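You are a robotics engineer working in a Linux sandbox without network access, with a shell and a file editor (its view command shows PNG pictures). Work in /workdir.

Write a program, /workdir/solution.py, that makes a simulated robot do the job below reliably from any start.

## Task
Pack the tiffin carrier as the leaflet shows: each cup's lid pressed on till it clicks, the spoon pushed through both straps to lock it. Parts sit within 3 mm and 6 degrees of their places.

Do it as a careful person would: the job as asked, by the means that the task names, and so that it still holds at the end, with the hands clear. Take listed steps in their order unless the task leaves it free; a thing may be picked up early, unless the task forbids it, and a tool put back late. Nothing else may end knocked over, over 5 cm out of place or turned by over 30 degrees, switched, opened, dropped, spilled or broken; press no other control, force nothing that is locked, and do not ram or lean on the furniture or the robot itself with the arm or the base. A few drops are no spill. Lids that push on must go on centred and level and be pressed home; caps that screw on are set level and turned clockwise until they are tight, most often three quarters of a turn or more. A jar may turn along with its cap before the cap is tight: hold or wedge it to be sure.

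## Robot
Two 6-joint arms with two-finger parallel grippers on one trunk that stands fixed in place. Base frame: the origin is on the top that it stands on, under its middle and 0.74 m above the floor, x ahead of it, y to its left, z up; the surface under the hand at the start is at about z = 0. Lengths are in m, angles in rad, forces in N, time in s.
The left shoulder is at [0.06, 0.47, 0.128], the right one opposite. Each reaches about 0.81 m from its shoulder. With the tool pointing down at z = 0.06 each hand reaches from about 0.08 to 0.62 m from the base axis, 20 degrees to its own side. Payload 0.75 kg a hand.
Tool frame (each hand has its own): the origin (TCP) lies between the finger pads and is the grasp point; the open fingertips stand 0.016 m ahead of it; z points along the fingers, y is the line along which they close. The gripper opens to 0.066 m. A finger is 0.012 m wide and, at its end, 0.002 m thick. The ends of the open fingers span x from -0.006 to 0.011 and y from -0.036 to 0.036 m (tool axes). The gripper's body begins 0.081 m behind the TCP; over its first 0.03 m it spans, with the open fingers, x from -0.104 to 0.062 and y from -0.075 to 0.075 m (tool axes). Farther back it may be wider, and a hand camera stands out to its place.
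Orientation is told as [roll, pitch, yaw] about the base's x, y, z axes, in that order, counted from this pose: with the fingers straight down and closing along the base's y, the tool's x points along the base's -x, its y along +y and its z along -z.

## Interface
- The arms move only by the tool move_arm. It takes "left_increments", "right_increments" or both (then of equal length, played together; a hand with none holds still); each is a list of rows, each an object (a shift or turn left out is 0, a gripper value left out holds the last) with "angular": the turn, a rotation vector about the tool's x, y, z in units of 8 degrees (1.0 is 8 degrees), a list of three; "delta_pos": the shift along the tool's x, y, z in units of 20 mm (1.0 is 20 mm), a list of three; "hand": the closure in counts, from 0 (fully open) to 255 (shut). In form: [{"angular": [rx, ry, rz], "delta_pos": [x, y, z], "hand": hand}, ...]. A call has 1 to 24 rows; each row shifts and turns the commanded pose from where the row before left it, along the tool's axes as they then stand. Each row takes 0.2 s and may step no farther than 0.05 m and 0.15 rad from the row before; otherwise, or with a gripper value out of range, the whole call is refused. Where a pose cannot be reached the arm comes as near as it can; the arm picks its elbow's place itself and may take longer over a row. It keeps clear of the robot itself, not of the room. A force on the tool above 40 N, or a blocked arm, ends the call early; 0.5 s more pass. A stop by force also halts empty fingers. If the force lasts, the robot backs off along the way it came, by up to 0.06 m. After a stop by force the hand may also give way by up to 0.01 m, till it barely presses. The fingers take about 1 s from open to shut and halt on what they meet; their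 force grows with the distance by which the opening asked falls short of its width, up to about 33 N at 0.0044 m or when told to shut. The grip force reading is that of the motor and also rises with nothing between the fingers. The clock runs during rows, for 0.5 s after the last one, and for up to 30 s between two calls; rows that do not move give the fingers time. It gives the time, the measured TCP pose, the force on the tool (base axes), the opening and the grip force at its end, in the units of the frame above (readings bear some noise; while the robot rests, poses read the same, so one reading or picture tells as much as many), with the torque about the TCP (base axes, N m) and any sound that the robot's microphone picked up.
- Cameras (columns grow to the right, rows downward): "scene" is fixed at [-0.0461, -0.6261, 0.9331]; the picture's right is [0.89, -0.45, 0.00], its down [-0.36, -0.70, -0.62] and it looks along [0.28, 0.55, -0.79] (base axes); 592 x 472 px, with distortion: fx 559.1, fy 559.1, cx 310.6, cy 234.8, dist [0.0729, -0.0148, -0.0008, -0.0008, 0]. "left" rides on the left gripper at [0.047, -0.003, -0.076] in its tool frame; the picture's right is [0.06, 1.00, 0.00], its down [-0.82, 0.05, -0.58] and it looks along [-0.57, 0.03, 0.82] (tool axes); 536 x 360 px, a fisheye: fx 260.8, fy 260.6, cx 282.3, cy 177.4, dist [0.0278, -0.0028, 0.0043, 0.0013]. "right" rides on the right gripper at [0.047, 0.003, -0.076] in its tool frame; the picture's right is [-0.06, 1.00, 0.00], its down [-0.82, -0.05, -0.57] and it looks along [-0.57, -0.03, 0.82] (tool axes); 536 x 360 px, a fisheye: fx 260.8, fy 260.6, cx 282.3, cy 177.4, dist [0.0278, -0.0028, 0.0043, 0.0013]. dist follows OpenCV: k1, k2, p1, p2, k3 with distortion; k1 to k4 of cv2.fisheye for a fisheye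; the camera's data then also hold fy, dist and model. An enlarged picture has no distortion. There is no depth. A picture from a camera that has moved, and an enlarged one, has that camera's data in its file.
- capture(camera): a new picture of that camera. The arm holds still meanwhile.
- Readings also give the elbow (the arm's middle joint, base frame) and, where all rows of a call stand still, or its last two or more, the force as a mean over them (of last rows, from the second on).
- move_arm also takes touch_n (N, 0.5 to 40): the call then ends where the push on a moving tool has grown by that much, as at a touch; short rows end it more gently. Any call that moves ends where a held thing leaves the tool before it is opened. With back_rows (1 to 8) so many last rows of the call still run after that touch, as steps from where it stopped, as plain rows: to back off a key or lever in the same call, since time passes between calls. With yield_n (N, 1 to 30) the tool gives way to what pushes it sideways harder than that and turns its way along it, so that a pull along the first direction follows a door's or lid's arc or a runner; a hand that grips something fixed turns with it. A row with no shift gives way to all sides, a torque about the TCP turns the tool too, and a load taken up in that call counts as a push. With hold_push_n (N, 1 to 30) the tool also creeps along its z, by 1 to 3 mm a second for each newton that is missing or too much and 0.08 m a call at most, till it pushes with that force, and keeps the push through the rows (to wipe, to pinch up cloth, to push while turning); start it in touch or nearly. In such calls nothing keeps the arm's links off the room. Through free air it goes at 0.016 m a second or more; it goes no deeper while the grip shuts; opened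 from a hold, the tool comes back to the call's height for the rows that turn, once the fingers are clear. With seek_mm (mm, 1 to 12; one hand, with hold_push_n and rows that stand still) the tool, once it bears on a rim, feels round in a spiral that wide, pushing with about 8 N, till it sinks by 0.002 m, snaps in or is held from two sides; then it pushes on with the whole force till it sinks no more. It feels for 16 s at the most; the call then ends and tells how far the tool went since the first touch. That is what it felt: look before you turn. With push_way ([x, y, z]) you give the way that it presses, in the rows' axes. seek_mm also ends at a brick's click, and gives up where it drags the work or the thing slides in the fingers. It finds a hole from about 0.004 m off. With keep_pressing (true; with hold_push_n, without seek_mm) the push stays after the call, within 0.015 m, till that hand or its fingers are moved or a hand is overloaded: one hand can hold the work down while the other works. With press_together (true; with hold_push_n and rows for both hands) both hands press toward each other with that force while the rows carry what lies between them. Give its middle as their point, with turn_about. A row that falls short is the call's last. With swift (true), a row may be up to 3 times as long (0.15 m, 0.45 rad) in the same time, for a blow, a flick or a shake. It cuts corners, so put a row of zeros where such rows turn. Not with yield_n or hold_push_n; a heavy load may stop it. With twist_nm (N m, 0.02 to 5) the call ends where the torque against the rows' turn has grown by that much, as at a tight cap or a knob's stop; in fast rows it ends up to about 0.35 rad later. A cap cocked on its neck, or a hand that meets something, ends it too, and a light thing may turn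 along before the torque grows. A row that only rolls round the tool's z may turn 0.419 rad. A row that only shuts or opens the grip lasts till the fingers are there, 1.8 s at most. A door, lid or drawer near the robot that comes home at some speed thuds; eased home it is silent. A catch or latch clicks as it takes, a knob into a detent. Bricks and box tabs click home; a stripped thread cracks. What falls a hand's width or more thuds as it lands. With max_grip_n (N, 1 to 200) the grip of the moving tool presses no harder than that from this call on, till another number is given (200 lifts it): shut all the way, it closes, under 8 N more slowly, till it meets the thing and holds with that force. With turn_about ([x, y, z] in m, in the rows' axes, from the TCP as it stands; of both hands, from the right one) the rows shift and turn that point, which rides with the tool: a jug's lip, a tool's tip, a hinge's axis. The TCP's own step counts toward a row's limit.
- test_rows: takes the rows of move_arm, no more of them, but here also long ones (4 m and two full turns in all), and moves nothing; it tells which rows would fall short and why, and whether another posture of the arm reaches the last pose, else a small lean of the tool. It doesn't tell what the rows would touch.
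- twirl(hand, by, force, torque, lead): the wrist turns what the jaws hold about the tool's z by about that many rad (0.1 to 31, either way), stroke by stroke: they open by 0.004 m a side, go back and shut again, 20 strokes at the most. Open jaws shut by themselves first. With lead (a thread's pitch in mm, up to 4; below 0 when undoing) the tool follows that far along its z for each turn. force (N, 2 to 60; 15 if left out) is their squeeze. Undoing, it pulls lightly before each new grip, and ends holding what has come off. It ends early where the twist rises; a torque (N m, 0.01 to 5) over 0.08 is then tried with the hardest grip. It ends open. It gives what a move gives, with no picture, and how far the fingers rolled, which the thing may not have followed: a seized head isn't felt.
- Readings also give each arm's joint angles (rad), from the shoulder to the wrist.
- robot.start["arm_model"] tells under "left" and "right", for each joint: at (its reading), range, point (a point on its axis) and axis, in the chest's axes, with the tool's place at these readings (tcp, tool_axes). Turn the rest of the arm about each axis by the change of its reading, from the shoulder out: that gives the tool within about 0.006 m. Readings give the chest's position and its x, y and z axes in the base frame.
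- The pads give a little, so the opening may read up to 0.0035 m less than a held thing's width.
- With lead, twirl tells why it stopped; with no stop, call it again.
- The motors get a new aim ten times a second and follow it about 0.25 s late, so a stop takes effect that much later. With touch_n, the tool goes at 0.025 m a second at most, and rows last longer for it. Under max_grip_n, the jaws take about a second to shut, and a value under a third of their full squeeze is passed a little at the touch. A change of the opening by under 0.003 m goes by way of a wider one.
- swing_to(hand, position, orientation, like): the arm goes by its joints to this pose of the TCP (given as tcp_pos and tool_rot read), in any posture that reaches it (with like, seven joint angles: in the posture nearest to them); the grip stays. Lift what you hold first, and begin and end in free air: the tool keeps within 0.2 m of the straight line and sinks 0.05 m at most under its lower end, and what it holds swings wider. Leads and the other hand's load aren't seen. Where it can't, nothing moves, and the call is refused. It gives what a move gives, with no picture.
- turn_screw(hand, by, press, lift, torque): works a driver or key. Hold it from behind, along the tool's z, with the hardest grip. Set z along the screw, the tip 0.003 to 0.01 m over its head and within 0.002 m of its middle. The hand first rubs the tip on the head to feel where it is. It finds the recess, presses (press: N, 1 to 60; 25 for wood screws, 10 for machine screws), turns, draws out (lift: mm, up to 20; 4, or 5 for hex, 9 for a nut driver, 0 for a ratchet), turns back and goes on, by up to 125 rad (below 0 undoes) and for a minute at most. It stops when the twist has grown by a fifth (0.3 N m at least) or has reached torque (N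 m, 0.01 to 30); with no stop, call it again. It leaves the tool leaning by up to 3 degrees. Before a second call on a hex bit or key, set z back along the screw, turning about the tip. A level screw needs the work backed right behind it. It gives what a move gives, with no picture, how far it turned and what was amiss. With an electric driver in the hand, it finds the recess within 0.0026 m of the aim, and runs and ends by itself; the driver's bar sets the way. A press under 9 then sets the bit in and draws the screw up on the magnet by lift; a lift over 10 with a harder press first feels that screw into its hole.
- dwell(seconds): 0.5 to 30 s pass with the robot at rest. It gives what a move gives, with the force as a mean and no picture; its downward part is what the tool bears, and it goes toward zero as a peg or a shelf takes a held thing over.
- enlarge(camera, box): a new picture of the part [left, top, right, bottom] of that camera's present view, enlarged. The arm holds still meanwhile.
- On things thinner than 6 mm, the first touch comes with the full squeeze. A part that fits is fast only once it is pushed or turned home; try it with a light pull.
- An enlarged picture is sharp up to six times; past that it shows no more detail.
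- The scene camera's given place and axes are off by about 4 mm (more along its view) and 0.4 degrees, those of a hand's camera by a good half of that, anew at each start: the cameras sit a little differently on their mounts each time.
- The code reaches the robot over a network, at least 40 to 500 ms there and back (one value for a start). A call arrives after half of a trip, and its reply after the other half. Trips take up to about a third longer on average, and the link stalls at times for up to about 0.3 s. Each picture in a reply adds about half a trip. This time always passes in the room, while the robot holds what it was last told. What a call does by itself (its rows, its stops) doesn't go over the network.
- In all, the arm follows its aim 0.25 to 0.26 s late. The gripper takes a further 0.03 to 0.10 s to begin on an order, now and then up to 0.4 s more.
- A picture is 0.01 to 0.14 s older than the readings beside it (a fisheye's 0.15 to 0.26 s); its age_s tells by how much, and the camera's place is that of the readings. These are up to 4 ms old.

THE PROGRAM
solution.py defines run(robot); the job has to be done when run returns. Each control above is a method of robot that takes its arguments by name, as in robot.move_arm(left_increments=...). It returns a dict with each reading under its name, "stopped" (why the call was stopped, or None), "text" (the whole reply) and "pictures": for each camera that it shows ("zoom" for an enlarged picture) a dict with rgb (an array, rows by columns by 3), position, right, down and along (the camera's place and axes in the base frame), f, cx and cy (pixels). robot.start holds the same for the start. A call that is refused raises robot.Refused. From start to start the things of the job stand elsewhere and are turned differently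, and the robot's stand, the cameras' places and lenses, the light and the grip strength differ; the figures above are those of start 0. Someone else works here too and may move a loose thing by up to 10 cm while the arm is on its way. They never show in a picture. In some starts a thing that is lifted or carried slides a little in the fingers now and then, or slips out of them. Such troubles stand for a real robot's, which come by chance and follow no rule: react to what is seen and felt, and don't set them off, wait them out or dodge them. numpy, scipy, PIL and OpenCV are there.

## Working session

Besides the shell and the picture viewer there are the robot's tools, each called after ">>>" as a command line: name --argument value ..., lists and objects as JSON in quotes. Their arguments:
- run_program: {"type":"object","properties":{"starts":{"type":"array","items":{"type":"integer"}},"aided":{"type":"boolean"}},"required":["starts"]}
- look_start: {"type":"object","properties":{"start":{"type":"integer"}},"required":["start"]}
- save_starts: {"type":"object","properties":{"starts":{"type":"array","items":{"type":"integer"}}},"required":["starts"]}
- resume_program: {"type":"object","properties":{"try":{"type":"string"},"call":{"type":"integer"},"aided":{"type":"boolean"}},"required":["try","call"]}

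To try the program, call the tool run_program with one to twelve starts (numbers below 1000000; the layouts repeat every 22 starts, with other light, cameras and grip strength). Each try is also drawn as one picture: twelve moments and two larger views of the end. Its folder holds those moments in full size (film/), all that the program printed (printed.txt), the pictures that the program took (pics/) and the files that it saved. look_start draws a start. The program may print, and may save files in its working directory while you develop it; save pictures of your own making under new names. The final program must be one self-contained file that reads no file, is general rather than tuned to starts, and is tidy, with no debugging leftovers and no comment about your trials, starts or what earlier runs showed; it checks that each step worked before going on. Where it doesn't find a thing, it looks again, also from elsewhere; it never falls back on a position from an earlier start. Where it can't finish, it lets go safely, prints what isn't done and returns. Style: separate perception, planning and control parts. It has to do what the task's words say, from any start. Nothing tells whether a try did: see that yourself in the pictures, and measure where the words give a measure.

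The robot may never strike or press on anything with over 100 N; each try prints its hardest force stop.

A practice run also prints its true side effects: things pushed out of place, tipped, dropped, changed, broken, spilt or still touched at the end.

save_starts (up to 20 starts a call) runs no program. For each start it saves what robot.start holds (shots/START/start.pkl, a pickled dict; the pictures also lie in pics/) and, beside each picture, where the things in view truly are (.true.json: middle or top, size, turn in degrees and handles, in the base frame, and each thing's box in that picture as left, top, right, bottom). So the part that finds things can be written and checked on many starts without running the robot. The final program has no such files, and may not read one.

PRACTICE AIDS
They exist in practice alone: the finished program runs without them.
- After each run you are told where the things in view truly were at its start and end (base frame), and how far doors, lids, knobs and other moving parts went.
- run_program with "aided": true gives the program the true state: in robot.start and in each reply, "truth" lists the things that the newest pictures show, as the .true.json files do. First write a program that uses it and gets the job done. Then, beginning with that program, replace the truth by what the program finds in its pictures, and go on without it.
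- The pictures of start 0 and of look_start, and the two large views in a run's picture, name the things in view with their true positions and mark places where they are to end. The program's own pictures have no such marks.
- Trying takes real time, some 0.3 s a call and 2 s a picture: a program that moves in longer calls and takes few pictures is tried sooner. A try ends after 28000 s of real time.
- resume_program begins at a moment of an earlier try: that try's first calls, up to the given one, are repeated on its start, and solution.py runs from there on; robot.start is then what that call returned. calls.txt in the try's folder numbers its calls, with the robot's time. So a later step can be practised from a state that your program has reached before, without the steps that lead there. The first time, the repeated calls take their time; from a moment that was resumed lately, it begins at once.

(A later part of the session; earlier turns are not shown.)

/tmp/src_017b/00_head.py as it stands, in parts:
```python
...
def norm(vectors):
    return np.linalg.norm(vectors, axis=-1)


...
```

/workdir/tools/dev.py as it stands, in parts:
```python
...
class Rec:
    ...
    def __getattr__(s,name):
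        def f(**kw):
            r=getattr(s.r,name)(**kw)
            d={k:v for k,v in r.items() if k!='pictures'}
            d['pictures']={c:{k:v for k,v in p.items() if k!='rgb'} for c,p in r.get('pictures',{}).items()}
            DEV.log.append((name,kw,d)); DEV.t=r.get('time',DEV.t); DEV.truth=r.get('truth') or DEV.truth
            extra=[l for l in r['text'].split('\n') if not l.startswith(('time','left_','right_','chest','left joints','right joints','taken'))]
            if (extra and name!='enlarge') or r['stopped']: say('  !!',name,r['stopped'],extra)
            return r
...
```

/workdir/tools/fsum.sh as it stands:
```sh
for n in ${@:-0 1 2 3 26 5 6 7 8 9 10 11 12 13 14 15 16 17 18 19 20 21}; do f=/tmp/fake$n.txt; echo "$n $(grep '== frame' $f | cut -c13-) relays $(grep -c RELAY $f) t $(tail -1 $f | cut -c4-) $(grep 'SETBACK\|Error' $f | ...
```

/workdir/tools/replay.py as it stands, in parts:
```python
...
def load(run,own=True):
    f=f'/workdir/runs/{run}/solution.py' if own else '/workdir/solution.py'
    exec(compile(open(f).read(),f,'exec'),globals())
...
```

```bash
cd /workdir && export OMP_NUM_THREADS=1 OPENBLAS_NUM_THREADS=1 && (time timeout 570 python3 tools/fake.py 0 1 2 3 26 5 6 7 8 9 10 12 13 14 15 16 17 18 19 20 21 >/tmp/fake.out 2>&1); bash tools/fsum.sh; grep -h 'plan spoon' /tmp/fake{0,1,2,3,26,5,6,7,8,9,10,12,13,14,15,16,17,18,19,20,21}.txt | cut -c18-
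```

```text
0  frame [370. 163.] 13 relays 6 t   1237 cpu 26 
1  frame [362.  55.] 87 relays 4 t   1293 cpu 36 
2  frame [376. 152.] 81 relays 5 t   1190 cpu 28 
3  frame [352. 290.] 69 relays 1 t    924 cpu 19 
26  frame [375. 248.] 75 relays 3 t   1093 cpu 23 
5  frame [371. 100.] 83 relays 6 t   1282 cpu 30 
6  frame [184. 151.] 79 relays 4 t   1154 cpu 37 
7  frame [385. 104.] 68 relays 8 t   1363 cpu 38 
8  frame [386. 268.] -53 relays 2 t   1026 cpu 21 
9  frame [400. 203.] -87 relays 2 t   1023 cpu 24 
10  frame [370. 128.] -84 relays 6 t   1267 cpu 30 
11  frame [428. 278.] 20 relays 0 t    231 cpu 9  18 no arm can bring the pickle c 
12  frame [201. 302.] 9 relays 1 t    917 cpu 19 
13  frame [354. 149.] 80 relays 5 t   1201 cpu 29 
14  frame [381. 227.] 87 relays 2 t   1033 cpu 23 
15  frame [363. 229.] -81 relays 2 t   1004 cpu 21 
16  frame [475. 286.] -67 relays 2 t   1001 cpu 24 
17  frame [389.  77.] -86 relays 9 t   1523 cpu 45 
18  frame [347. 121.] -87 relays 8 t   1405 cpu 35 
19  frame [367. 136.] 63 relays 4 t   1145 cpu 26 
20  frame [273. 150.] 4 relays 2 t   1024 cpu 25 
21  frame [183. 318.] 3 relays 1 t    915 cpu 20 
 spoon at [ 505. -151.] by right cost 4.9/0.0 w 13 lean -0 RELAY [300.  -0.] cpu 3
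 spoon at [300.  -0.] by left cost 1.5/0.0 w 13 lean 1 cpu 0
 spoon at [ 499. -255.] by right cost 5.0/0.0 w 13 lean 0 RELAY [220. -40.] cpu 3
 spoon at [220. -40.] by left cost 1.4/0.0 w 13 lean 1 cpu 0
 spoon at [ 513. -150.] by right cost 4.9/0.0 w 13 lean 0 RELAY [300.  -0.] cpu 3
 spoon at [300.  -0.] by left cost 1.4/0.0 w 13 lean 1 cpu 0
 spoon at [550.  74.] by right cost 10.1/3.3 w 13 lean -50 RELAY [260.  -0.] cpu 3
 spoon at [260.  -0.] by left cost 1.6/0.0 w 13 lean 1 cpu 0
 spoon at [504. -52.] by right cost 6.1/1.0 w 13 lean -15 RELAY [260.  -0.] cpu 3
 spoon at [260.  -0.] by left cost 1.5/0.0 w 13 lean 1 cpu 0
 spoon at [ 475. -219.] by right cost 4.9/0.0 w 13 lean 0 RELAY [220.  -0.] cpu 3
 spoon at [220.  -0.] by left cost 1.4/0.0 w 13 lean 1 cpu 0
 spoon at [ 516. -156.] by right cost 5.2/0.0 w 13 lean 0 RELAY [220. -40.] cpu 3
 spoon at [220. -40.] by left cost 1.7/0.0 w 13 lean 1 cpu 0
 spoon at [ 527. -133.] by right cost 5.3/0.0 w 13 lean 0 RELAY [220.  -0.] cpu 3
 spoon at [220.  -0.] by left cost 1.5/0.0 w 13 lean 1 cpu 0
 spoon at [507.  -0.] by right cost 7.0/1.9 w 13 lean -28 RELAY [260.  -0.] cpu 3
 spoon at [260.  -0.] by left cost 1.4/0.0 w 13 lean 1 cpu 0
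 spoon at [514. -67.] by right cost 6.2/1.0 w 13 lean -15 RELAY [260.  -0.] cpu 3
 spoon at [260.  -0.] by left cost 1.4/0.0 w 13 lean 1 cpu 0
 spoon at [ 510. -172.] by right cost 4.9/0.0 w 13 lean -0 RELAY [260.  -0.] cpu 3
 spoon at [260.  -0.] by left cost 1.4/0.0 w 13 lean 1 cpu 0
 spoon at [520.  20.] by right cost 9.1/2.5 w 13 lean -38 RELAY [300.  -0.] cpu 3
 spoon at [300.   0.] by left cost 1.6/0.0 w 13 lean 1 cpu 0
 spoon at [ 505. -158.] by right cost 4.9/0.0 w 13 lean 0 RELAY [300.  -0.] cpu 3
 spoon at [300.  -0.] by left cost 1.4/0.0 w 13 lean 1 cpu 0
 spoon at [580. -56.] by right cost 19.3/5.5 w 13 lean -0 RELAY [260.  -0.] cpu 2
 spoon at [260.   0.] by left cost 1.5/0.0 w 13 lean 1 cpu 0
 spoon at [518. -78.] by right cost 6.5/1.0 w 13 lean -15 RELAY [260.  -0.] cpu 3
 spoon at [260.  -0.] by left cost 1.4/0.0 w 13 lean 1 cpu 0
 spoon at [495. -18.] by right cost 6.4/1.0 w 13 lean -15 RELAY [260.  -0.] cpu 2
 spoon at [260.   0.] by left cost 1.4/0.0 w 13 lean 1 cpu 0
 spoon at [ 490. -266.] by right cost 5.0/0.0 w 13 lean 0 RELAY [220.  -0.] cpu 3
 spoon at [220.   0.] by left cost 1.4/0.0 w 13 lean 1 cpu 0
 spoon at [ 520. -189.] by right cost 5.2/0.0 w 13 lean 0 RELAY [220.  -0.] cpu 3
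 spoon at [220.  -0.] by left cost 1.4/0.0 w 13 lean 1 cpu 0
 spoon at [ 614. -114.] by right cost 18.3/5.5 w 13 lean -0 RELAY [180. -40.] cpu 3
 spoon at [180. -40.] by left cost 1.4/0.0 w 13 lean 1 cpu 0
 spoon at [ 495. -178.] by right cost 5.0/0.0 w 13 lean 0 RELAY [220.  -0.] cpu 3
 spoon at [220.  -0.] by left cost 1.5/0.0 w 13 lean 1 cpu 0
 spoon at [505.  54.] by right cost 8.7/2.5 w 13 lean -38 RELAY [300.  -0.] cpu 3
 spoon at [300.   0.] by left cost 1.6/0.0 w 13 lean 1 cpu 0
real	5m2.710s
user	9m39.943s
sys	0m0.253s
```

>>> run_program --starts '[80,85,75,70,79,83]' --aided true

```text
start 80: the program ran to its end; ended at 1238 s after 1006 calls; force stops 0; side effects: none; picture: runs/018_start80/film.png
truly, at the start (base frame, m): tiffin frame middle [0.374, 0.233, 0.102], turned -93.0 degrees; rice tier middle [0.177, 0.313, 0.031], turned 172.0 degrees; empty tier middle [0.412, 0.424, 0.031], turned -87.0 degrees; pickle cup middle [0.153, -0.002, 0.016], turned -128.0 degrees; pickle cup middle [0.41, 0.108, 0.016], turned -163.0 degrees; pickle cup middle [0.09, 0.151, 0.016], turned 51.0 degrees; empty tier middle [0.491, 0.688, 0.031], turned 29.0 degrees; chutney cup middle [0.239, 0.201, 0.016], turned 127.0 degrees; chutney cup middle [0.317, -0.003, 0.016], turned -91.0 degrees; chutney cup middle [0.278, 0.102, 0.016], turned 136.0 degrees; tiffin cover middle [0.204, 0.638, 0.025], turned 102.0 degrees; locking spoon middle [0.572, -0.052, 0.013], turned -57.0 degrees; cup lid middle [0.245, -0.084, 0.01], turned -90.0 degrees; cup lid middle [0.053, -0.09, 0.01], turned 15.0 degrees; cup lid middle [0.435, -0.024, 0.01], turned -26.0 degrees; cup lid middle [0.149, -0.154, 0.01], turned -60.0 degrees
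truly, at the end (base frame, m): tiffin frame middle [0.376, 0.235, 0.102], turned -98.0 degrees; rice tier middle [0.376, 0.237, 0.036], turned 82.0 degrees; empty tier middle [0.376, 0.237, 0.092], turned -98.0 degrees; empty tier middle [0.376, 0.236, 0.148], turned -98.0 degrees; tiffin cover middle [0.376, 0.236, 0.198], turned 82.0 degrees; locking spoon middle [0.262, -0.369, 0.037], turned 40.0 degrees; parts board middle [0.33, -0.925, 0.008], turned -90.0 degrees; outer burner cap middle [0.367, -0.925, 0.023], turned -90.0 degrees; priming dish middle [0.367, -0.837, 0.015], turned -90.0 degrees; tiffin leaflet middle [0.673, 0.349, 0.133], turned -92.0 degrees
spoon: the fingers missed it
spoon: it has slipped out of the fingers
Not finished: the spoon is nowhere to be seen. Not packed: spoon.

start 85: the program ran to its end; ended at 1556 s after 1115 calls; force stops 0; side effects: none; picture: runs/018_start85/film.png
truly, at the start (base frame, m): tiffin frame middle [0.368, 0.138, 0.102], turned 63.0 degrees; rice tier middle [0.171, 0.267, 0.031], turned 5.0 degrees; empty tier middle [0.39, 0.397, 0.031], turned -5.0 degrees; pickle cup middle [0.186, 0.037, 0.016], turned 167.0 degrees; pickle cup middle [0.521, 0.062, 0.016], turned -160.0 degrees; pickle cup middle [0.175, 0.129, 0.016], turned 45.0 degrees; empty tier middle [0.514, 0.605, 0.031], turned -57.0 degrees; chutney cup middle [0.249, -0.096, 0.016], turned -90.0 degrees; chutney cup middle [0.145, -0.072, 0.016], turned -11.0 degrees; chutney cup middle [0.442, -0.031, 0.016], turned 141.0 degrees; tiffin cover middle [0.283, 0.572, 0.025], turned -18.0 degrees; locking spoon middle [0.613, -0.112, 0.013], turned -62.0 degrees; cup lid middle [0.348, -0.11, 0.01], turned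 64.0 degrees; cup lid middle [0.431, -0.132, 0.01], turned 87.0 degrees; cup lid middle [0.199, -0.191, 0.01], turned 143.0 degrees; cup lid middle [0.08, -0.205, 0.01], turned -90.0 degrees
truly, at the end (base frame, m): tiffin frame middle [0.37, 0.14, 0.102], turned 59.0 degrees; rice tier middle [0.37, 0.139, 0.036], turned -122.0 degrees; empty tier middle [0.371, 0.139, 0.092], turned -122.0 degrees; empty tier middle [0.371, 0.141, 0.148], turned -122.0 degrees; tiffin cover middle [0.371, 0.14, 0.198], turned 59.0 degrees; locking spoon middle [0.384, 0.164, 0.182], turned 59.0 degrees; cooker tank middle [0.37, -0.74, 0.057], turned -90.0 degrees; priming dish middle [0.367, -0.937, 0.015], turned -90.0 degrees; parts board middle [0.33, -1.025, 0.008], turned -90.0 degrees; cooker leg middle [0.218, -0.522, 0.106], turned -90.0 degrees; pump plunger middle [0.218, -0.575, 0.046], turned -89.0 degrees; outer burner cap middle [0.367, -1.025, 0.023], turned -90.0 degrees
empty tier: it is not where it was
empty tier: its lugs are elsewhere than they seemed
empty tier: its lugs are elsewhere than they seemed
spoon: the fingers missed it

start 75: the program ran to its end; ended at 1556 s after 971 calls; force stops 0; side effects: none; picture: runs/018_start75/film.png
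truly, at the start (base frame, m): tiffin frame middle [0.399, 0.203, 0.102], turned -87.0 degrees; rice tier middle [0.28, 0.418, 0.031], turned -82.0 degrees; empty tier middle [0.448, 0.431, 0.031], turned 93.0 degrees; pickle cup middle [0.12, 0.315, 0.016], turned -58.0 degrees; pickle cup middle [0.527, 0.166, 0.016], turned -129.0 degrees; pickle cup middle [0.598, -0.067, 0.016], turned 66.0 degrees; empty tier middle [0.454, 0.641, 0.031], turned 166.0 degrees; chutney cup middle [0.44, 0.017, 0.016], turned -4.0 degrees; chutney cup middle [0.322, 0.06, 0.016], turned -114.0 degrees; chutney cup middle [0.149, 0.088, 0.016], turned 52.0 degrees; tiffin cover middle [0.08, 0.625, 0.025], turned -93.0 degrees; locking spoon middle [0.509, -0.069, 0.013], turned -90.0 degrees; cup lid middle [0.24, 0.049, 0.01], turned -96.0 degrees; cup lid middle [0.26, 0.227, 0.01], turned 35.0 degrees; cup lid middle [0.329, -0.06, 0.01], turned -85.0 degrees; cup lid middle [0.147, -0.167, 0.01], turned -14.0 degrees
truly, at the end (base frame, m): tiffin frame middle [0.399, 0.2, 0.102], turned -91.0 degrees; rice tier middle [0.399, 0.2, 0.036], turned 90.0 degrees; empty tier middle [0.4, 0.198, 0.092], turned 89.0 degrees; empty tier middle [0.399, 0.199, 0.148], turned 89.0 degrees; tiffin cover middle [0.399, 0.2, 0.198], turned 89.0 degrees; locking spoon middle [0.4, 0.229, 0.182], turned 89.0 degrees; parts board middle [0.33, -0.925, 0.008], turned -90.0 degrees; outer burner cap middle [0.367, -0.925, 0.023], turned -90.0 degrees; priming dish middle [0.367, -0.837, 0.015], turned -90.0 degrees

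start 70: the program ran to its end; ended at 1451 s after 927 calls; force stops 0; side effects: none; picture: runs/018_start70/film.png
truly, at the start (base frame, m): tiffin frame middle [0.373, 0.248, 0.102], turned -105.0 degrees; rice tier middle [0.183, 0.297, 0.031], turned 94.0 degrees; empty tier middle [0.409, 0.442, 0.031], turned -108.0 degrees; pickle cup middle [0.277, 0.065, 0.016], turned 119.0 degrees; pickle cup middle [0.523, 0.129, 0.016], turned -30.0 degrees; pickle cup middle [0.533, 0.296, 0.016], turned -73.0 degrees; empty tier middle [0.497, 0.69, 0.031], turned -63.0 degrees; chutney cup middle [0.335, -0.14, 0.016], turned -85.0 degrees; chutney cup middle [0.127, 0.139, 0.016], turned 102.0 degrees; chutney cup middle [0.301, -0.028, 0.016], turned -99.0 degrees; tiffin cover middle [0.181, 0.665, 0.025], turned -158.0 degrees; locking spoon middle [0.5, -0.053, 0.013], turned -90.0 degrees; cup lid middle [0.127, -0.118, 0.01], turned 120.0 degrees; cup lid middle [0.12, 0.007, 0.01], turned -73.0 degrees; cup lid middle [0.388, -0.002, 0.01], turned 103.0 degrees; cup lid middle [0.212, -0.07, 0.01], turned 171.0 degrees
truly, at the end (base frame, m): tiffin frame middle [0.372, 0.247, 0.102], turned -106.0 degrees; rice tier middle [0.372, 0.246, 0.036], turned 74.0 degrees; empty tier middle [0.372, 0.246, 0.092], turned 74.0 degrees; empty tier middle [0.372, 0.246, 0.148], turned -105.0 degrees; tiffin cover middle [0.372, 0.248, 0.198], turned -106.0 degrees; locking spoon middle [0.379, 0.276, 0.182], turned 74.0 degrees; parts board middle [0.33, -0.925, 0.008], turned -90.0 degrees; outer burner cap middle [0.367, -0.925, 0.023], turned -90.0 degrees; priming dish middle [0.367, -0.837, 0.015], turned -90.0 degrees

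start 79: the program ran to its end; ended at 1481 s after 972 calls; force stops 0; side effects: none; picture: runs/018_start79/film.png
truly, at the start (base frame, m): tiffin frame middle [0.358, 0.153, 0.102], turned -99.0 degrees; rice tier middle [0.235, 0.341, 0.031], turned 158.0 degrees; empty tier middle [0.16, 0.142, 0.031], turned 74.0 degrees; pickle cup middle [0.282, -0.005, 0.016], turned -79.0 degrees; pickle cup middle [0.129, -0.021, 0.016], turned 164.0 degrees; pickle cup middle [0.533, 0.04, 0.016], turned -122.0 degrees; empty tier middle [0.464, 0.356, 0.031], turned -18.0 degrees; chutney cup middle [0.225, -0.282, 0.016], turned -154.0 degrees; chutney cup middle [0.352, -0.099, 0.016], turned 80.0 degrees; chutney cup middle [0.422, 0.009, 0.016], turned 103.0 degrees; tiffin cover middle [0.284, 0.539, 0.025], turned 15.0 degrees; locking spoon middle [0.508, -0.156, 0.013], turned -88.0 degrees; cup lid middle [0.407, -0.298, 0.01], turned -103.0 degrees; cup lid middle [0.251, -0.086, 0.01], turned 73.0 degrees; cup lid middle [0.399, -0.193, 0.01], turned -104.0 degrees; cup lid middle [0.125, -0.224, 0.01], turned 37.0 degrees
truly, at the end (base frame, m): tiffin frame middle [0.357, 0.151, 0.102], turned -94.0 degrees; rice tier middle [0.357, 0.151, 0.036], turned 87.0 degrees; empty tier middle [0.357, 0.15, 0.092], turned 86.0 degrees; empty tier middle [0.357, 0.15, 0.148], turned -94.0 degrees; tiffin cover middle [0.356, 0.151, 0.198], turned 86.0 degrees; locking spoon middle [0.359, 0.18, 0.182], turned 86.0 degrees; cooker tank middle [0.37, -0.74, 0.057], turned -90.0 degrees; priming dish middle [0.367, -0.937, 0.015], turned -90.0 degrees; parts board middle [0.33, -1.025, 0.008], turned -90.0 degrees; cooker leg middle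 [0.21, -0.526, 0.106], turned -102.0 degrees; pump plunger middle [0.214, -0.574, 0.046], turned -90.0 degrees; outer burner cap middle [0.367, -1.025, 0.023], turned -90.0 degrees

start 83: the program ran to its end; ended at 1870 s after 1214 calls; force stops 0; side effects: none; picture: runs/018_start83/film.png
truly, at the start (base frame, m): tiffin frame middle [0.389, 0.076, 0.102], turned -86.0 degrees; rice tier middle [0.161, 0.136, 0.031], turned -86.0 degrees; empty tier middle [0.44, 0.247, 0.031], turned -178.0 degrees; pickle cup middle [0.139, -0.083, 0.016], turned -164.0 degrees; pickle cup middle [0.123, -0.217, 0.016], turned -56.0 degrees; pickle cup middle [0.437, -0.061, 0.016], turned -97.0 degrees; empty tier middle [0.43, 0.453, 0.031], turned -143.0 degrees; chutney cup middle [0.201, 0.004, 0.016], turned 154.0 degrees; chutney cup middle [0.228, -0.113, 0.016], turned -130.0 degrees; chutney cup middle [0.589, -0.24, 0.016], turned 167.0 degrees; tiffin cover middle [0.148, 0.324, 0.025], turned 2.0 degrees; locking spoon middle [0.491, -0.267, 0.013], turned -89.0 degrees; cup lid middle [0.325, -0.106, 0.01], turned -15.0 degrees; cup lid middle [0.276, -0.211, 0.01], turned -67.0 degrees; cup lid middle [0.404, -0.207, 0.01], turned 29.0 degrees; cup lid middle [0.126, -0.347, 0.01], turned 40.0 degrees
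truly, at the end (base frame, m): tiffin frame middle [0.389, 0.077, 0.102], turned -85.0 degrees; rice tier middle [0.389, 0.076, 0.036], turned -85.0 degrees; empty tier middle [0.389, 0.077, 0.092], turned -85.0 degrees; empty tier middle [0.389, 0.078, 0.148], turned 95.0 degrees; tiffin cover middle [0.389, 0.077, 0.198], turned -85.0 degrees; locking spoon middle [0.387, 0.107, 0.182], turned 95.0 degrees; cooker leg middle [0.215, -0.622, 0.106], turned -90.0 degrees; pump plunger middle [0.215, -0.674, 0.046], turned -90.0 degrees; cooker leg middle [0.215, -0.57, 0.106], turned -90.0 degrees; cooker tank middle [0.37, -0.84, 0.057], turned -90.0 degrees; cooker leg middle [0.218, -0.522, 0.106], turned -95.0 degrees
```

```bash
cd /workdir && f=runs/018_start80/dev.txt; n=$(grep -n 'plan spoon' $f | head -1 | cut -d: -f1); tail -n +$n $f | grep -v 'fit\|see lid\|see frame' | head -70 | cut -c1-170
```

```text
843  1040 == plan spoon at [560. -63.] by right cost 18.0/5.5 w 13 lean -0 RELAY [220.  -0.] cpu 2
844  1044   !! swing_to None ['stops so far: 1']
845  1048   !! move_arm None ['stops so far: 1']
845  1048   mv l [300 469 312] miss [-0.2 -0.5  1.5] dq [-2.  -1.2 -4.2 -0.   2.6 -3.4] F [5.0, 1.6, 4.6]
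846  1049   !! swing_to None ['stops so far: 1']
847  1054   !! move_arm None ['stops so far: 1']
848  1058   !! move_arm None ['stops so far: 1']
848  1058   mv r [ 568 -128  310] miss [ 0.1  0.6 -1.5] dq [  1.    8.7 -13.1  -1.   10.7   2.3] F [4.0, 2.1, 0.6]
850  1063   !! move_arm None ['stops so far: 1']
850  1063   mv r [ 590 -114   95] miss [ 0.1 -0.3  4.3] dq [ 0.6 -3.  -7.9 -3.2  8.   1.8] F [-22.6, -15.8, -6.8]
851  1065   !! move_arm None ['stops so far: 1']
851  1065   grip 66.0 -> 65.9 0.0
852  1065    see spoon True n 140 q r90/r89 sur 1 [ 0.1  0.1 -0. ] [ 0. -0.  0.] err [-11.5 -10.5  -0.2] yaw 0.6 tilt 0.4/0
853  1067   !! move_arm None ['stops so far: 1']
853  1067   mv r [ 590 -114   46] miss [ 0.4 -0.2 -1.6] dq [-0.   4.4 -3.7 -2.4  1.3 -1.1] F [11.7, 7.0, 0.1]
854  1067    see spoon True n 249 q r92/r92 sur 1 [ 0.  0. -0.] [ 0.1 -0.1  0. ] err [-11.5 -10.5  -0.3] yaw 0.6 tilt 0.3/0
855  1069   !! move_arm None ['stops so far: 1']
855  1069   mv r [ 590 -114   26] miss [-0.1 -0.   1.8] dq [-0.2 -2.6 -0.9  0.7  3.1 -3.2] F [-6.5, -5.9, -0.2]
856  1070   !! move_arm None ['stops so far: 1']
856  1070   mv r [ 590 -114   23] miss [-0.1 -0.   2.1] dq [ 0.2 -5.   3.4 -0.7 -0.8  2.8] F [-1.0, -1.0, -1.3]
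857  1072   !! move_arm None ['stops so far: 1']
857  1072   mv r [ 590 -114   23] miss [0.1 0.1 2.1] dq [ 0.5 -3.7  0.8 -1.9  0.5  3.3] F [0.1, -0.1, 0.3]
858  1073   !! move_arm None ['stops so far: 1']
858  1073   mv r [ 590 -114   23] miss [0.4 0.3 2.2] dq [ 0.5 -4.7  3.2 -1.9 -3.9  3.4] F [13.4, 9.1, 0.5]
859  1074   !! move_arm None ['stops so far: 1']
859  1074   mv r [ 590 -114   23] miss [-0.2  0.3  2.1] dq [ 0.4 -2.4 -2.3  0.5  4.3 -2.6] F [-7.4, -5.6, 0.5]
860  1076   !! move_arm None ['stops so far: 1']
860  1076   mv r [ 590 -113   23] miss [0.6 0.5 2.1] dq [ 0.3 -3.   0.1 -0.8 -2.6  2.9] F [18.4, 12.4, 6.0]
861  1077   !! move_arm None ['stops so far: 1']
861  1077   grip 0.0 -> 1.3 33.0
862  1078   !! move_arm None ['stops so far: 1']
862  1078   grip 40.0 -> 40.3 0.0
862  1078 ** SETBACK the fingers missed it
862  1078 == plan spoon at [560. -63.] by right cost 18.1/5.5 w 13 lean -0 RELAY [220.  -0.] cpu 3
863  1083   !! move_arm None ['stops so far: 1']
863  1083   mv r [ 591 -113   62] miss [-0.5 -0.2 -0.8] dq [ 0.1  0.3  1.4  0.1  1.5 -0.3] F [6.8, 5.4, 1.3]
864  1084   !! swing_to None ['stops so far: 1']
865  1086   !! move_arm None ['stops so far: 1']
865  1086   mv r [ 590 -114   97] miss [ 0.4  0.4 -2.5] dq [ 0.4  5.7 -2.9 -1.  -1.3  1.1] F [13.8, 10.0, 2.6]
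866  1087   !! move_arm None ['stops so far: 1']
866  1087   grip 66.0 -> 65.9 0.1
867  1087    see spoon True n 135 q r93/r92 sur 4 [-4.7 -2.2 -0.4] [-0.4 -0.5  1.7] err [-11.1  -9.7  -0.7] yaw 0.3 tilt 0.3/0
868  1090   !! move_arm None ['stops so far: 1']
868  1090   mv r [ 587 -115   48] miss [ 0.6  0.3 -0. ] dq [ -1.2  -3.1   7.6   4.1 -11.2   3.8] F [19.9, 12.9, 2.9]
869  1090    see spoon True n 246 q r87/r89 sur 2 [-0.1  0.  -0.7] [ 0.7 -0.6  0.1] err [-11.2  -9.6  -1.4] yaw 0.5 tilt 1.0/0
870  1092   !! move_arm None ['stops so far: 1']
870  1092   mv r [ 587 -114   23] miss [0.3 0.7 0.2] dq [-0.2  4.4 -9.7  3.3  7.  -3.1] F [-3.3, -3.1, -1.4]
871  1093   !! move_arm None ['stops so far: 1']
871  1093   mv r [ 588 -115   23] miss [1.4 0.6 3.3] dq [-0.3 -2.  -5.4 -0.8 -0.1 -2.6] F [19.2, 13.5, 7.2]
872  1094   !! move_arm None ['stops so far: 1']
872  1094   mv r [ 588 -115   23] miss [1.3 0.4 3.3] dq [-1.1 -3.  -3.5  1.9 -1.  -4. ] F [2.2, 1.5, 1.3]
873  1096   !! move_arm None ['stops so far: 1']
873  1096   mv r [ 588 -115   23] miss [1.4 0.4 3.3] dq [-0.5 -3.5 -2.2 -0.9 -2.8  2.7] F [-2.2, -1.8, 1.6]
874  1097   !! move_arm None ['stops so far: 1']
874  1097   mv r [ 588 -115   23] miss [1.2 0.4 3.3] dq [-1.1 -4.3 -0.6  1.9 -3.5 -3.9] F [-3.2, -2.4, -0.2]
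875  1098   !! move_arm None ['stops so far: 1']
875  1098   mv r [ 588 -115   23] miss [1.2 0.3 3.3] dq [-0.8 -4.7  0.1  0.4 -3.9  2.1] F [14.9, 10.4, 4.2]
876  1099   !! move_arm None ['stops so far: 1']
876  1099   grip 0.0 -> 12.3 33.0
877  1102   !! move_arm None ['stops so far: 1']
877  1102   mv r [ 586 -116   57] miss [-1.2 -0.4 -5.8] dq [ -0.5  -0.1  18.6   4.  -14.4  -2.7] F [21.0, 14.3, 1.4]
878  1102    see spoon True n 293 q r87/r85 sur 1 [ 1.5  0.1 -1.2] [-2.   1.1 -0.2] err [-10.4  -8.3  -2.5] yaw -0.7 tilt 1.7/1
879  1103   !! swing_to None ['stops so far: 1']
880  1106   !! move_arm None ['stops so far: 1']
881  1110   !! move_arm None ['stops so far: 1']
881  1110   mv r [166 -36 248] miss [-0.   0.2 -2.1] dq [ 0.8  1.2  6.  -1.5 -3.3 -0.3] F [-0.6, -5.7, -5.1]
883  1110    see spoon True n 305 63 q r81/r87/s98/s98 sur 3 4 [-0.7  1.4  2.5] [ 0.4 -0.1  0.1] err [-7.3 -9.9 -1. ] yaw 0.1 tilt 6.1/7
883  1110   AT spoon True [ 11.3   7.3 235.9] [-5.5  4.1  0.3]  tip [-177.5   19.1  249.4]
884  1114   !! move_arm None ['stops so far: 1']
885  1117   !! move_arm None ['stops so far: 1']
```

```bash
cd /workdir && sed -i "s/'right joints','taken'/'right joints','taken','stops so far'/" tools/dev.py && cat > tools/show.sh <<'EOF'
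#!/bin/bash
# show.sh RUN from to [pattern to drop]
awk -v a=$2 -v b=$3 '$1>=a && $1<=b' /workdir/runs/$1/dev.txt | grep -v "None \['stops so far: [0-9]*'\]\|${4:-   fit }" | sed 's/ dq \[[^]]*\]//; s/  */ /g' | cut -c1-${W:-160}
EOF
chmod +x tools/show.sh; for r in runs/018_*; do echo $r; grep '!!' $r/dev.txt | grep -v "None \['stops so far: [0-9]*'\]" | grep -v "None \['heard: a snap\|None \['heard: snap" | cut -c1-200 | head; done; tools/show.sh 018_start80 884 915
```

```text
runs/018_start70
runs/018_start75
runs/018_start79
runs/018_start80
 21    40   !! move_arm stopped in row 15 (right hand): the arm was blocked; the commanded pose is now the measured one ['stops so far: 1', 'stopped in row 15 (right hand): the arm was blocked; the co
 23    42   !! move_arm None ['right hand out of reach, approached as far as the arm can: row 2 (row 2: joint 3, 5 at its end (1 is at the shoulder); short by 0.026 m and 0.035 rad)', 'stops so far: 1
911  1148   !! move_arm None ['heard: thud', 'stops so far: 1']
runs/018_start83
runs/018_start85
885 1117 mv r [168 -26 57] miss [-0.8 -0.6 -4. ] F [-0.2, 2.3, -1.5]
887 1117 see spoon True n 300 78 q r85/r88/s91/s89 sur 1 2 [-0.7 0.2 0.1] [ 0.5 0.6 -0.1] err [-7.9 -9.8 1.1] yaw -0.1 tilt 2.1/6
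887 1117 AT spoon True [ 0.7 -0.1 41.2] [-0.6 -0.6 -0.1] tip [-168.1 18.4 44.7]
888 1118 mv r [168 -26 60] miss [-0.9 -0.9 -0.8] F [-1.1, -2.7, -1.1]
888 1118 ** SETBACK it has slipped out of the fingers
894 1132 mv r [ 61 -880 310] miss [ 0.5 0.1 -0. ] F [0.0, 4.5, -3.9]
905 1136 mv l [300 470 310] miss [-0.3 0.3 -0. ] F [3.2, 1.6, 3.6]
906 1138 grip 66.0 -> 65.9 0.1
910 1146 mv r [ 360 -330 310] miss [ 0.2 0. -0.2] F [-0.5, -1.3, -1.8]
911 1148 !! move_arm None ['heard: thud', 'stops so far: 1']
911 1148 grip 66.0 -> 65.9 0.1
914 1152 mv r [ 281 -420 311] miss [ 0.6 -0.4 0.8] F [1.2, 1.8, 1.2]
```

```bash
cd /workdir && awk '$1<=32' runs/018_start80/dev.txt | grep -v "None \['stops so far: [0-9]*'\]" | cut -c1-210; python3 - <<'EOF'
import pickle,numpy as np
start,log=pickle.load(open('/workdir/runs/018_start80/log.pkl','rb'))
print(start['right_tcp_pos'],start['right_joint angles'])
for i,(n,kw,d) in enumerate(log[:26]):
    if 'right_tcp_pos' in d and n!='enlarge': print(i+1,n,list(kw)[0],d['right_tcp_pos'],d['right_joint angles'],d['right_force'])
EOF
ls runs/018_start80/pics | head -40
```

```text
  2     5   mv l [300 469 309] miss [-0.  -1.4 -1.3] dq [-3.5 -0.8  5.2 -2.9 -3.9  0.6] F [4.9, -1.7, 4.2]
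  6    17   mv r [  63 -957  328] miss [  3.2 -76.6  18.2] dq [   8.7  340.8 -624.6   -5.7  124.8    4.2] F [-0.3, 13.1, -14.5]
 17    30   mv l [300 471 310] miss [-0.3  0.7 -0.1] dq [ 3.3 -2.8  2.7 -0.5 -2.7  1.1] F [-3.4, 0.9, -5.2]
 18    30    fit left mount n 198 q 0.79 sur 3 [-3.2 -2.  -0.8 -2.6  2.1  0.1]
 18    30    fit left align n 681 q 0.55 sur 3 [ 12.6  24.    3.2  28.3 -28.2  44.9]
 21    40   !! move_arm stopped in row 15 (right hand): the arm was blocked; the commanded pose is now the measured one ['stops so far: 1', 'stopped in row 15 (right hand): the arm was blocked; the commanded po
 21    40 ** SETBACK the arm stopped: stopped in row 15 (right hand): the arm was blocked; the commanded pose is now the measured one
 23    42   !! move_arm None ['right hand out of reach, approached as far as the arm can: row 2 (row 2: joint 3, 5 at its end (1 is at the shoulder); short by 0.026 m and 0.035 rad)', 'stops so far: 1']
 24    43   mv r [ 503 -274  336] miss [222.7 145.9  25.8] dq [  263.5   855.8 -1317.5  -134.6    36.6  -414.9] F [1.4, -0.2, -6.6]
 25    43    fit right mount n 198 q 0.79 sur 2 [-1.9  0.6 -0.5 -2.1  3.2  2.3]
 25    43    fit right align n 341 q 0.67 sur 1 [ 15.1   9.7   4.6  20.7 -18.8 -10.7]
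 28    52   mv l [240 270 310] miss [ 0.2 -0.2 -0.1] dq [-0.7  0.   0.3  1.2 -1.7 -2.2] F [-0.6, 1.5, -3.3]
 29    52    fit left mount n 195 q 0.59 sur 0 [ 0.   0.1 -0.   1.   0.9  0.8]
 29    52    fit left align n 961 q 0.61 sur 10 [-11.3   5.   -3.1   3.7  16.3  -1.2]
[0.4107, -0.0842, 0.2306] [0.834, 0.899, 0.0, 0.099, -0.002, 2.157, 0.831]
1 swing_to hand [0.4099, -0.085, 0.2344] [0.834, 0.899, 0.0, 0.087, -0.002, 2.164, 0.831] [9.7, 10.3, 10.1]
2 move_arm left_increments [0.4099, -0.085, 0.2347] [0.834, 0.899, 0.0, 0.084, -0.002, 2.166, 0.831] [7.8, 8.0, 8.1]
3 swing_to hand [0.4113, -0.0834, 0.228] [0.834, 0.897, 0.0, 0.117, -0.002, 2.149, 0.831] [4.6, 5.4, 0.0]
4 move_arm right_increments [0.5384, -0.5681, 0.3241] [-0.202, 0.747, 0.0, 0.031, 0.0, 2.211, 0.475] [8.7, -2.9, 4.3]
5 move_arm right_increments [0.0632, -0.9555, 0.3305] [-1.562, 0.733, 0.0, 0.033, -0.005, 2.211, 0.002] [0.2, -9.4, 2.8]
6 swing_to hand [0.0632, -0.9566, 0.3282] [-1.562, 0.731, 0.0, 0.045, -0.005, 2.206, 0.002] [-0.3, 13.1, -14.5]
16 swing_to hand [0.0633, -0.9559, 0.3313] [-1.562, 0.731, 0.0, 0.033, -0.005, 2.208, 0.002] [0.2, -3.2, 2.6]
17 move_arm left_increments [0.0633, -0.9558, 0.3314] [-1.562, 0.731, 0.0, 0.033, -0.005, 2.208, 0.002] [0.6, -2.6, 1.7]
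19 swing_to hand [0.0633, -0.9583, 0.3262] [-1.562, 0.73, 0.0, 0.058, -0.005, 2.197, 0.002] [0.8, 13.3, -17.6]
20 move_arm right_increments [0.4461, -0.7547, 0.3439] [-0.627, 0.714, 0.0, 0.016, -0.026, 2.218, -0.087] [-14.4, 9.7, -22.7]
21 move_arm right_increments [0.4968, -0.2767, 0.3474] [0.445, 0.698, 0.0, 0.035, -0.087, 2.213, -0.222] [-12.1, -5.3, -15.3]
22 swing_to hand [0.4945, -0.2781, 0.3541] [0.445, 0.682, 0.0, 0.038, -0.087, 2.21, -0.22] [13.2, 5.6, 17.5]
23 move_arm right_increments [0.4985, -0.276, 0.3442] [0.445, 0.695, 0.0, 0.056, -0.087, 2.204, -0.223] [-8.9, -4.8, -8.5]
24 swing_to hand [0.5027, -0.2741, 0.3358] [0.445, 0.67, 0.0, 0.141, -0.084, 2.162, -0.22] [1.4, -0.2, -6.6]
26 swing_to hand [0.5007, -0.2748, 0.3401] [0.445, 0.67, 0.0, 0.124, -0.086, 2.171, -0.22] [6.7, 3.0, 2.4]
000_left.json
000_left.png
000_right.json
000_right.png
000_scene.json
000_scene.png
009_zoom.json
009_zoom.png
010_zoom.json
010_zoom.png
011_zoom.json
011_zoom.png
012_zoom.json
012_zoom.png
013_zoom.json
013_zoom.png
014_zoom.json
014_zoom.png
015_zoom.json
015_zoom.png
016_zoom.json
016_zoom.png
017_zoom.json
017_zoom.png
021_left.json
021_left.png
030_right.json
030_right.png
035_left.json
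035_left.png
036_zoom.json
036_zoom.png
037_zoom.json
037_zoom.png
038_zoom.json
038_zoom.png
040_zoom.json
040_zoom.png
041_zoom.json
041_zoom.png
```

```bash
cd /workdir && cat > tools/moved.py <<'EOF'
# when does the truth of a named thing change?
import pickle,sys,numpy as np
def track(run,name,near=None,tol=1.5,ytol=1.5):
    start,log=pickle.load(open(f'/workdir/runs/{run}/log.pkl','rb')); last=None; lasti=0
    for i,d in enumerate([start]+[d for _,_,d in log]):
        for t in d.get('truth') or []:
            c=np.array(t['centre'])*1e3
            if t['name']==name and (near is None or np.linalg.norm(c[:2]-near)<25):
                if last is None or abs(c-last[0]).max()>tol or abs(t['yaw']-last[1])>ytol or abs(t['tilt']-last[2])>1.5:
                    print(run,name,'%d..%d'%(lasti,i),c,t['yaw'],t['tilt']); last=c,t['yaw'],t['tilt']
                lasti=i
if __name__=='__main__':
    for run in sys.argv[2:]: track(run,sys.argv[1],np.array([214,-522]) if 'leg' in sys.argv[1] else None)
EOF
python3 tools/moved.py 'cooker leg' 018_start79 018_start83 018_start85; python3 tools/moved.py 'tiffin frame' 018_start80 018_start85 018_start75 018_start79; grep -h 'plan' runs/018_start79/dev.txt | cut -c1-110
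```

```text
018_start80 tiffin frame 0..0 [374. 233. 102.] -93.0 0
018_start80 tiffin frame 112..113 [374. 233. 102.] -95.0 0
018_start80 tiffin frame 116..117 [375. 234. 102.] -97.0 0
018_start85 tiffin frame 0..0 [368. 138. 102.] 63.0 0
018_start85 tiffin frame 67..68 [370. 138. 102.] 62.0 0
018_start85 tiffin frame 200..201 [370. 139. 102.] 60.0 0
018_start75 tiffin frame 0..0 [399. 203. 102.] -87.0 0
018_start75 tiffin frame 400..401 [400. 202. 102.] -89.0 0
018_start75 tiffin frame 412..413 [399. 200. 102.] -90.0 0
018_start79 tiffin frame 0..0 [358. 153. 102.] -99.0 0
018_start79 tiffin frame 55..56 [356. 152. 102.] -98.0 0
018_start79 tiffin frame 67..68 [356. 151. 102.] -96.0 0
018_start79 tiffin frame 80..81 [356. 151. 102.] -94.0 0
 24    44 == plan rice tier at [243. 339.] by left cost 0.3/0.0 w 3 lean 0 cpu 0
 87   126 == plan empty tier at [165. 138.] by left cost 0.3/0.0 w 3 lean -0 cpu 0
137   187 == plan pickle cup at [287.  -7.] by left cost 3.5/1.8 w 3 lean 12 cpu 1
176   247 == plan pickle cup at [540.  36.] by left cost 4.0/1.6 w 3 lean -24 cpu 0
217   306 == plan pickle cup at [135. -21.] by left cost 3.1/1.6 w 3 lean -24 cpu 1
258   369 == plan lid at [255. -85.] by left cost 1.9/1.0 w 12 lean -15 cpu 0
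298   429 == plan lid at [ 403. -197.] by right cost 4.6/0.0 w 12 lean -0 RELAY [180.  -0.] cpu 1
334   488 == plan lid at [180.   0.] by left cost 1.6/1.0 w 12 lean -15 cpu 0
376   558 == plan lid at [ 216. -176.] by left cost 5.5/2.5 w 12 lean -38 cpu 1
418   620 == plan empty tier at [472. 353.] by left cost 0.4/0.0 w 3 lean 0 cpu 0
469   686 == plan chutney cup at [427.   7.] by left cost 2.9/0.8 w 3 lean -12 cpu 1
509   745 == plan chutney cup at [ 357. -101.] by left cost 2.9/1.6 w 3 lean -24 cpu 0
548   801 == plan chutney cup at [ 229. -284.] by right cost 4.5/0.0 w 3 lean 0 RELAY [180.  -0.] cpu 2
583   858 == plan chutney cup at [180.   0.] by left cost 1.5/0.0 w 3 lean 0 cpu 0
625   928 == plan lid at [ 129. -225.] by left cost 5.0/2.5 w 12 lean 38 cpu 1
667   996 == plan lid at [ 411. -301.] by right cost 3.8/0.0 w 12 lean 0 RELAY [180.  -0.] cpu 1
704  1055 == plan lid at [181.  -0.] by left cost 0.8/0.0 w 12 lean -0 cpu 0
746  1126 == plan lid at [ 637. -255.] by right cost 5.7/1.9 w 12 lean -28 RELAY [180.  40.] cpu 1
782  1186 == plan lid at [181.  42.] by left cost 0.5/0.0 w 12 lean 0 cpu 0
829  1261 == plan cover at [293. 537.] by left cost 0.4/0.0 w 8 lean -0 cpu 0
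869  1316 == plan spoon at [ 513. -159.] by right cost 4.8/0.0 w 13 lean -0 RELAY [300.  -0.] cpu 3
905  1376 == plan spoon at [300.   1.] by left cost 1.5/0.0 w 13 lean 1 cpu 0
```

```bash
cd /workdir && python3 - <<'EOF'
import pickle,numpy as np,glob,json
for run in ('018_start79','018_start83'):
    start,log=pickle.load(open(f'/workdir/runs/{run}/log.pkl','rb'))
    seen={}
    for i,d in enumerate([start]+[d for _,_,d in log]):
        for t in d.get('truth') or []:
            if 'leg' in t['name']: seen.setdefault((tuple(t['centre']),t['yaw'],t['tilt']),[]).append(i)
    print(run,[(k,v[0],v[-1]) for k,v in seen.items()][:8])
EOF
ls runs/018_start79/film; tools/show.sh 018_start79 40 87 'fit\|see lid\|see .* cup'
```

```text
018_start79 []
018_start83 []
00_0s.png
01_57s.png
02_96s.png
03_155s.png
04_243s.png
05_344s.png
06_537s.png
07_704s.png
08_869s.png
09_1076s.png
10_1261s.png
11_1481s.png
 40 76 mv l [273 159 308] miss [-1. -1.1 -2.1] F [-1.4, 0.5, -5.6]
 41 76 see rice tier True n 464 q s77/s77 sur 4 [ 2.3 -2. -1.7] [ 0.6 -0.4 -0.3] err [ 6.1 -2.2 1.2] yaw -0.3 tilt 1.1/1
 43 76 see rice tier True n 122 202 q l96/l98/s85/s85 sur 1 0 [-0.2 -0.1 -0.1] [-0. 0.2 -0.1] err [ 5.4 -3.6 1.9] yaw -0.2 tilt 0.7/1
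 43 76 see frame True n 60 484 q l77/l80/s76/s78 sur 3 1 [-0.2 0.2 -0. ] [ 0. -0. 0.] err [ 5.5 -5.4 -0.3] yaw -1.1 tilt 0.0/0
 43 76 AT rice tier True [ -5. 26.7 241.2] [ 0. -0.7 -0.2] 
 44 81 mv l [273 159 271] miss [-0.4 -1.2 -3. ] F [-2.2, 2.7, -9.6]
 46 81 see rice tier True n 124 220 q l96/l92/s83/s82 sur 0 1 [-0. -0.1 -0.2] [-0. 0.1 -0. ] err [ 5.1 -3.9 2.2] yaw -0.2 tilt 0.5/1
 46 81 see frame True n 506 q s74/s75 sur 0 [-0.1 -0.1 -0. ] [-0. -0. 0.] err [ 5.5 -5.5 -0.3] yaw -1.1 tilt 0.0/0
 46 81 AT rice tier True [ -1.4 28.9 204.3] [ 0.6 0. -0.1] 
 47 83 mv l [274 159 272] miss [ 0.9 -0.5 -1.4] F [-0.2, 1.2, -6.4]
 49 83 see rice tier True n 124 220 q l92/l92/s84/s84 sur 0 0 [-0. -0. -0.] [-0. 0.1 -0. ] err [ 5.4 -3.4 2.3] yaw 0.1 tilt 0.2/0
 49 83 see frame True n 506 q s75/s77 sur 0 [-0.1 -0.1 -0. ] [-0. -0. 0.] err [ 5.5 -5.5 -0.3] yaw -1.1 tilt 0.0/0
 49 83 AT rice tier True [ -0.6 27.4 206.4] [ 0.2 -0.1 0.2] 
 50 86 mv l [273 159 242] miss [-0.4 -0.5 -1.4] F [2.3, -4.0, -2.1]
 52 86 see rice tier True n 124 225 q l98/l96/s83/s86 sur 1 2 [-0.1 -0.2 -0.2] [ 0. 0.1 -0.1] err [ 6.2 -3.7 1.5] yaw -0.2 tilt 0.3/1
 52 86 see frame True n 525 q s73/s73 sur 0 [ 0. -0. -0.] [-0. -0. -0.] err [ 5.5 -5.5 -0.3] yaw -1.1 tilt 0.0/0
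 52 86 AT rice tier True [ -1.2 28.7 176.6] [ 0.3 0. -0.1] 
 53 90 mv l [302 155 238] miss [ 0.9 -0.3 -1.8] F [4.1, -5.9, 0.2]
 55 90 see rice tier True n 122 218 q l97/l97/s81/s81 sur 0 1 [-0. -0. -0.3] [0. 0. 0.1] err [ 5.2 -4. 2.1] yaw -0.6 tilt 0.2/0
 55 90 see frame True n 91 526 q l64/l66/s72/s76 sur 1 12 [0.3 0.6 0. ] [-0. 0. 0.2] err [ 5.7 -4.8 -0.3] yaw -0.9 tilt 0.0/0
 55 90 AT rice tier True [ -1.1 -0.6 172.1] [0.2 0. 0.3] 
 56 92 mv l [302 156 232] miss [0.5 0.2 3.1] F [-2.2, 4.2, -6.6]
 58 92 see rice tier True n 122 222 q l46/l93/s58/s79 sur 30 55 [ 0.2 -3.3 0.7] [-3.6 -0.3 -2. ] err [ 5.5 -4.5 2.6] yaw -2.5 tilt 4.2/4
 58 92 see frame True n 95 532 q l50/l66/s71/s77 sur 8 20 [-1.2 0.1 0. ] [-0. 0. 1.8] err [ 6.6 -3.7 -0.3] yaw -0.0 tilt 0.0/0
 58 92 AT rice tier True [ -3.6 -3. 167.6] [-1.4 3.9 -3.4] 
 59 96 mv l [299 151 239] miss [-0.1 0. -0.5] F [0.7, -0.3, -4.3]
 61 96 see rice tier True n 123 203 q l91/l92/s82/s83 sur 1 2 [-0.3 -0.1 -0.4] [ 0.1 0.3 -0.3] err [ 5.8 -4.1 2. ] yaw -2.5 tilt 0.5/1
 61 96 see frame True n 117 527 q l68/l72/s81/s81 sur 2 1 [-0.1 -0.1 0. ] [-0. 0. 0.2] err [ 6.4 -2.8 -0.3] yaw -0.8 tilt 0.0/0
 61 96 AT rice tier True [ -0.5 0.8 173. ] [ 0.5 0. -0.7] 
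 62 99 mv l [300 150 228] miss [ 0.5 -0.8 -0.5] F [7.0, -10.0, 1.9]
 64 99 see rice tier True n 126 208 q l91/l92/s82/s82 sur 0 2 [-0.3 0. -0.3] [ 0.1 0.3 -0.2] err [ 6.5 -4.4 2.3] yaw -3.0 tilt 0.5/1
 64 99 see frame True n 117 535 q l64/l69/s80/s74 sur 2 0 [-0.1 -0.2 0. ] [-0. 0. 0.1] err [ 6.4 -2.9 -0.3] yaw -0.7 tilt 0.1/0
 64 99 AT rice tier True [ -1.6 -0.1 162.2] [ 0.4 0.2 -0.3] 
 65 102 mv l [299 150 214] miss [ 0. 0.1 -1.9] F [5.8, -10.2, 1.5]
 67 102 see rice tier True n 125 320 q l93/l93/s77/s81 sur 1 4 [ 0.1 -0.1 0.3] [ 0.2 -0.2 -0.3] err [ 6.4 -3.8 2.5] yaw -3.0 tilt 0.0/1
 67 102 see frame True n 123 541 q l66/l66/s78/s78 sur 1 0 [ 0.1 -0.1 0. ] [-0. 0. 0.1] err [ 6.4 -3. -0.3] yaw -0.6 tilt 0.1/0
 67 102 AT rice tier True [ -0.7 -0.1 148.4] [ 0. -0.1 -0.4] 
 68 104 mv l [300 151 196] miss [ 0.1 0.5 -1.1] F [-1.1, 2.3, -8.7]
 70 104 see rice tier True n 126 309 q l90/l90/s77/s77 sur 1 1 [-0.1 -0.2 -0.1] [ 0.1 0. -0.2] err [ 6.2 -3.6 2.5] yaw -2.2 tilt 0.0/1
 70 104 see frame True n 127 855 q l69/l70/s72/s73 sur 1 1 [ 0.1 -0.1 0. ] [-0. 0. 0.1] err [ 6.5 -3.1 -0.2] yaw -1.5 tilt 0.1/0
 70 104 AT rice tier True [ -0.5 0.2 130.3] [-0.1 -0.1 -0.7] 
 71 108 mv l [299 150 138] miss [-0.2 0.4 -0.9] F [3.2, -5.0, -5.0]
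 73 108 see rice tier True n 129 281 q l88/l87/s76/s78 sur 0 2 [-0.2 -0.1 -0.2] [ 0.2 0.1 -0.1] err [ 6. -3.5 2.5] yaw -2.7 tilt 0.2/1
 73 108 see frame True n 218 685 q l75/l74/s69/s72 sur 2 1 [ 0. -0.1 0. ] [-0. 0. 0.2] err [ 6.5 -3.2 -0.2] yaw -1.3 tilt 0.1/0
 73 108 AT rice tier True [-0.2 0.5 72.3] [ 0.1 -0.3 -0.4] 
 74 113 mv l [299 150 72] miss [-0.1 0.3 -0.5] F [1.2, -1.4, -3.7]
 76 113 see rice tier True n 129 171 q l89/l88/s73/s82 sur 0 26 [-0.8 -0.6 -2.1] [ 0.3 0.5 -0.3] err [ 6.6 -4.9 0.1] yaw -2.8 tilt 0.6/1
 76 113 see frame True n 560 q s68/s70 sur 1 [ 0.1 -0. 0. ] [-0. 0. 0.2] err [ 6.5 -3.2 -0.2] yaw -2.0 tilt 0.1/0
 76 113 AT rice tier True [-1.6 0.9 4. ] [ 0.5 -0.2 -0.7] 
 77 115 mv l [299 148 72] miss [-0.3 -1. -2. ] F [4.6, -8.9, -3.8]
 78 117 mv l [299 149 68] miss [-0.2 -0.1 1. ] F [3.0, -6.7, -0.9]
 80 117 see rice tier True n 135 174 q l86/l89/s81/s79 sur 7 1 [0.3 0.7 0.3] [ 0.4 -0.3 0.3] err [ 6.3 -4.9 0.5] yaw -3.1 tilt 0.5/1
 80 117 see frame True n 532 q s54/s67 sur 10 [0.5 0.5 0. ] [-0. -0. 1.4] err [ 6.9 -2.6 -0.2] yaw -0.7 tilt 0.1/0
 80 117 AT rice tier True [-1.1 0.2 1.4] [-0.5 -0.1 -1.4] 
 81 120 mv l [300 148 68] miss [-0. -0.4 1. ] F [-3.5, 5.5, -6.7]
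 82 121 press [-0. -0. -3.] off [-0. -0.9 0.6 -3.4 -3.5 -4.1] F [0.2, -0.4, 6.5]
 84 123 grip 10.0 -> 10.4 0.0
 85 126 mv l [300 147 117] miss [-0.1 -0.1 4.4] F [-4.2, 6.0, -3.7]
 87 126 see rice tier True n 134 218 q l87/l87/s79/s78 sur 2 2 [-1. 0.4 -0.9] [0.9 0.5 0.5] err [ 5.3 -5.3 0.2] yaw -2.6 tilt 0.7/0
 87 126 see frame True n 289 752 q l75/l74/s66/s71 sur 3 11 [-0. -0.5 0.1] [-0.1 0. 1.8] err [ 5.8 -2.9 -0.1] yaw 0.1 tilt 0.2/0
 87 126 AT rice tier True [-0.9 0.3 -0.1] [ 0.2 -0.8 0.1] 
 87 126 == plan empty tier at [165. 138.] by left cost 0.3/0.0 w 3 lean -0 cpu 0
```

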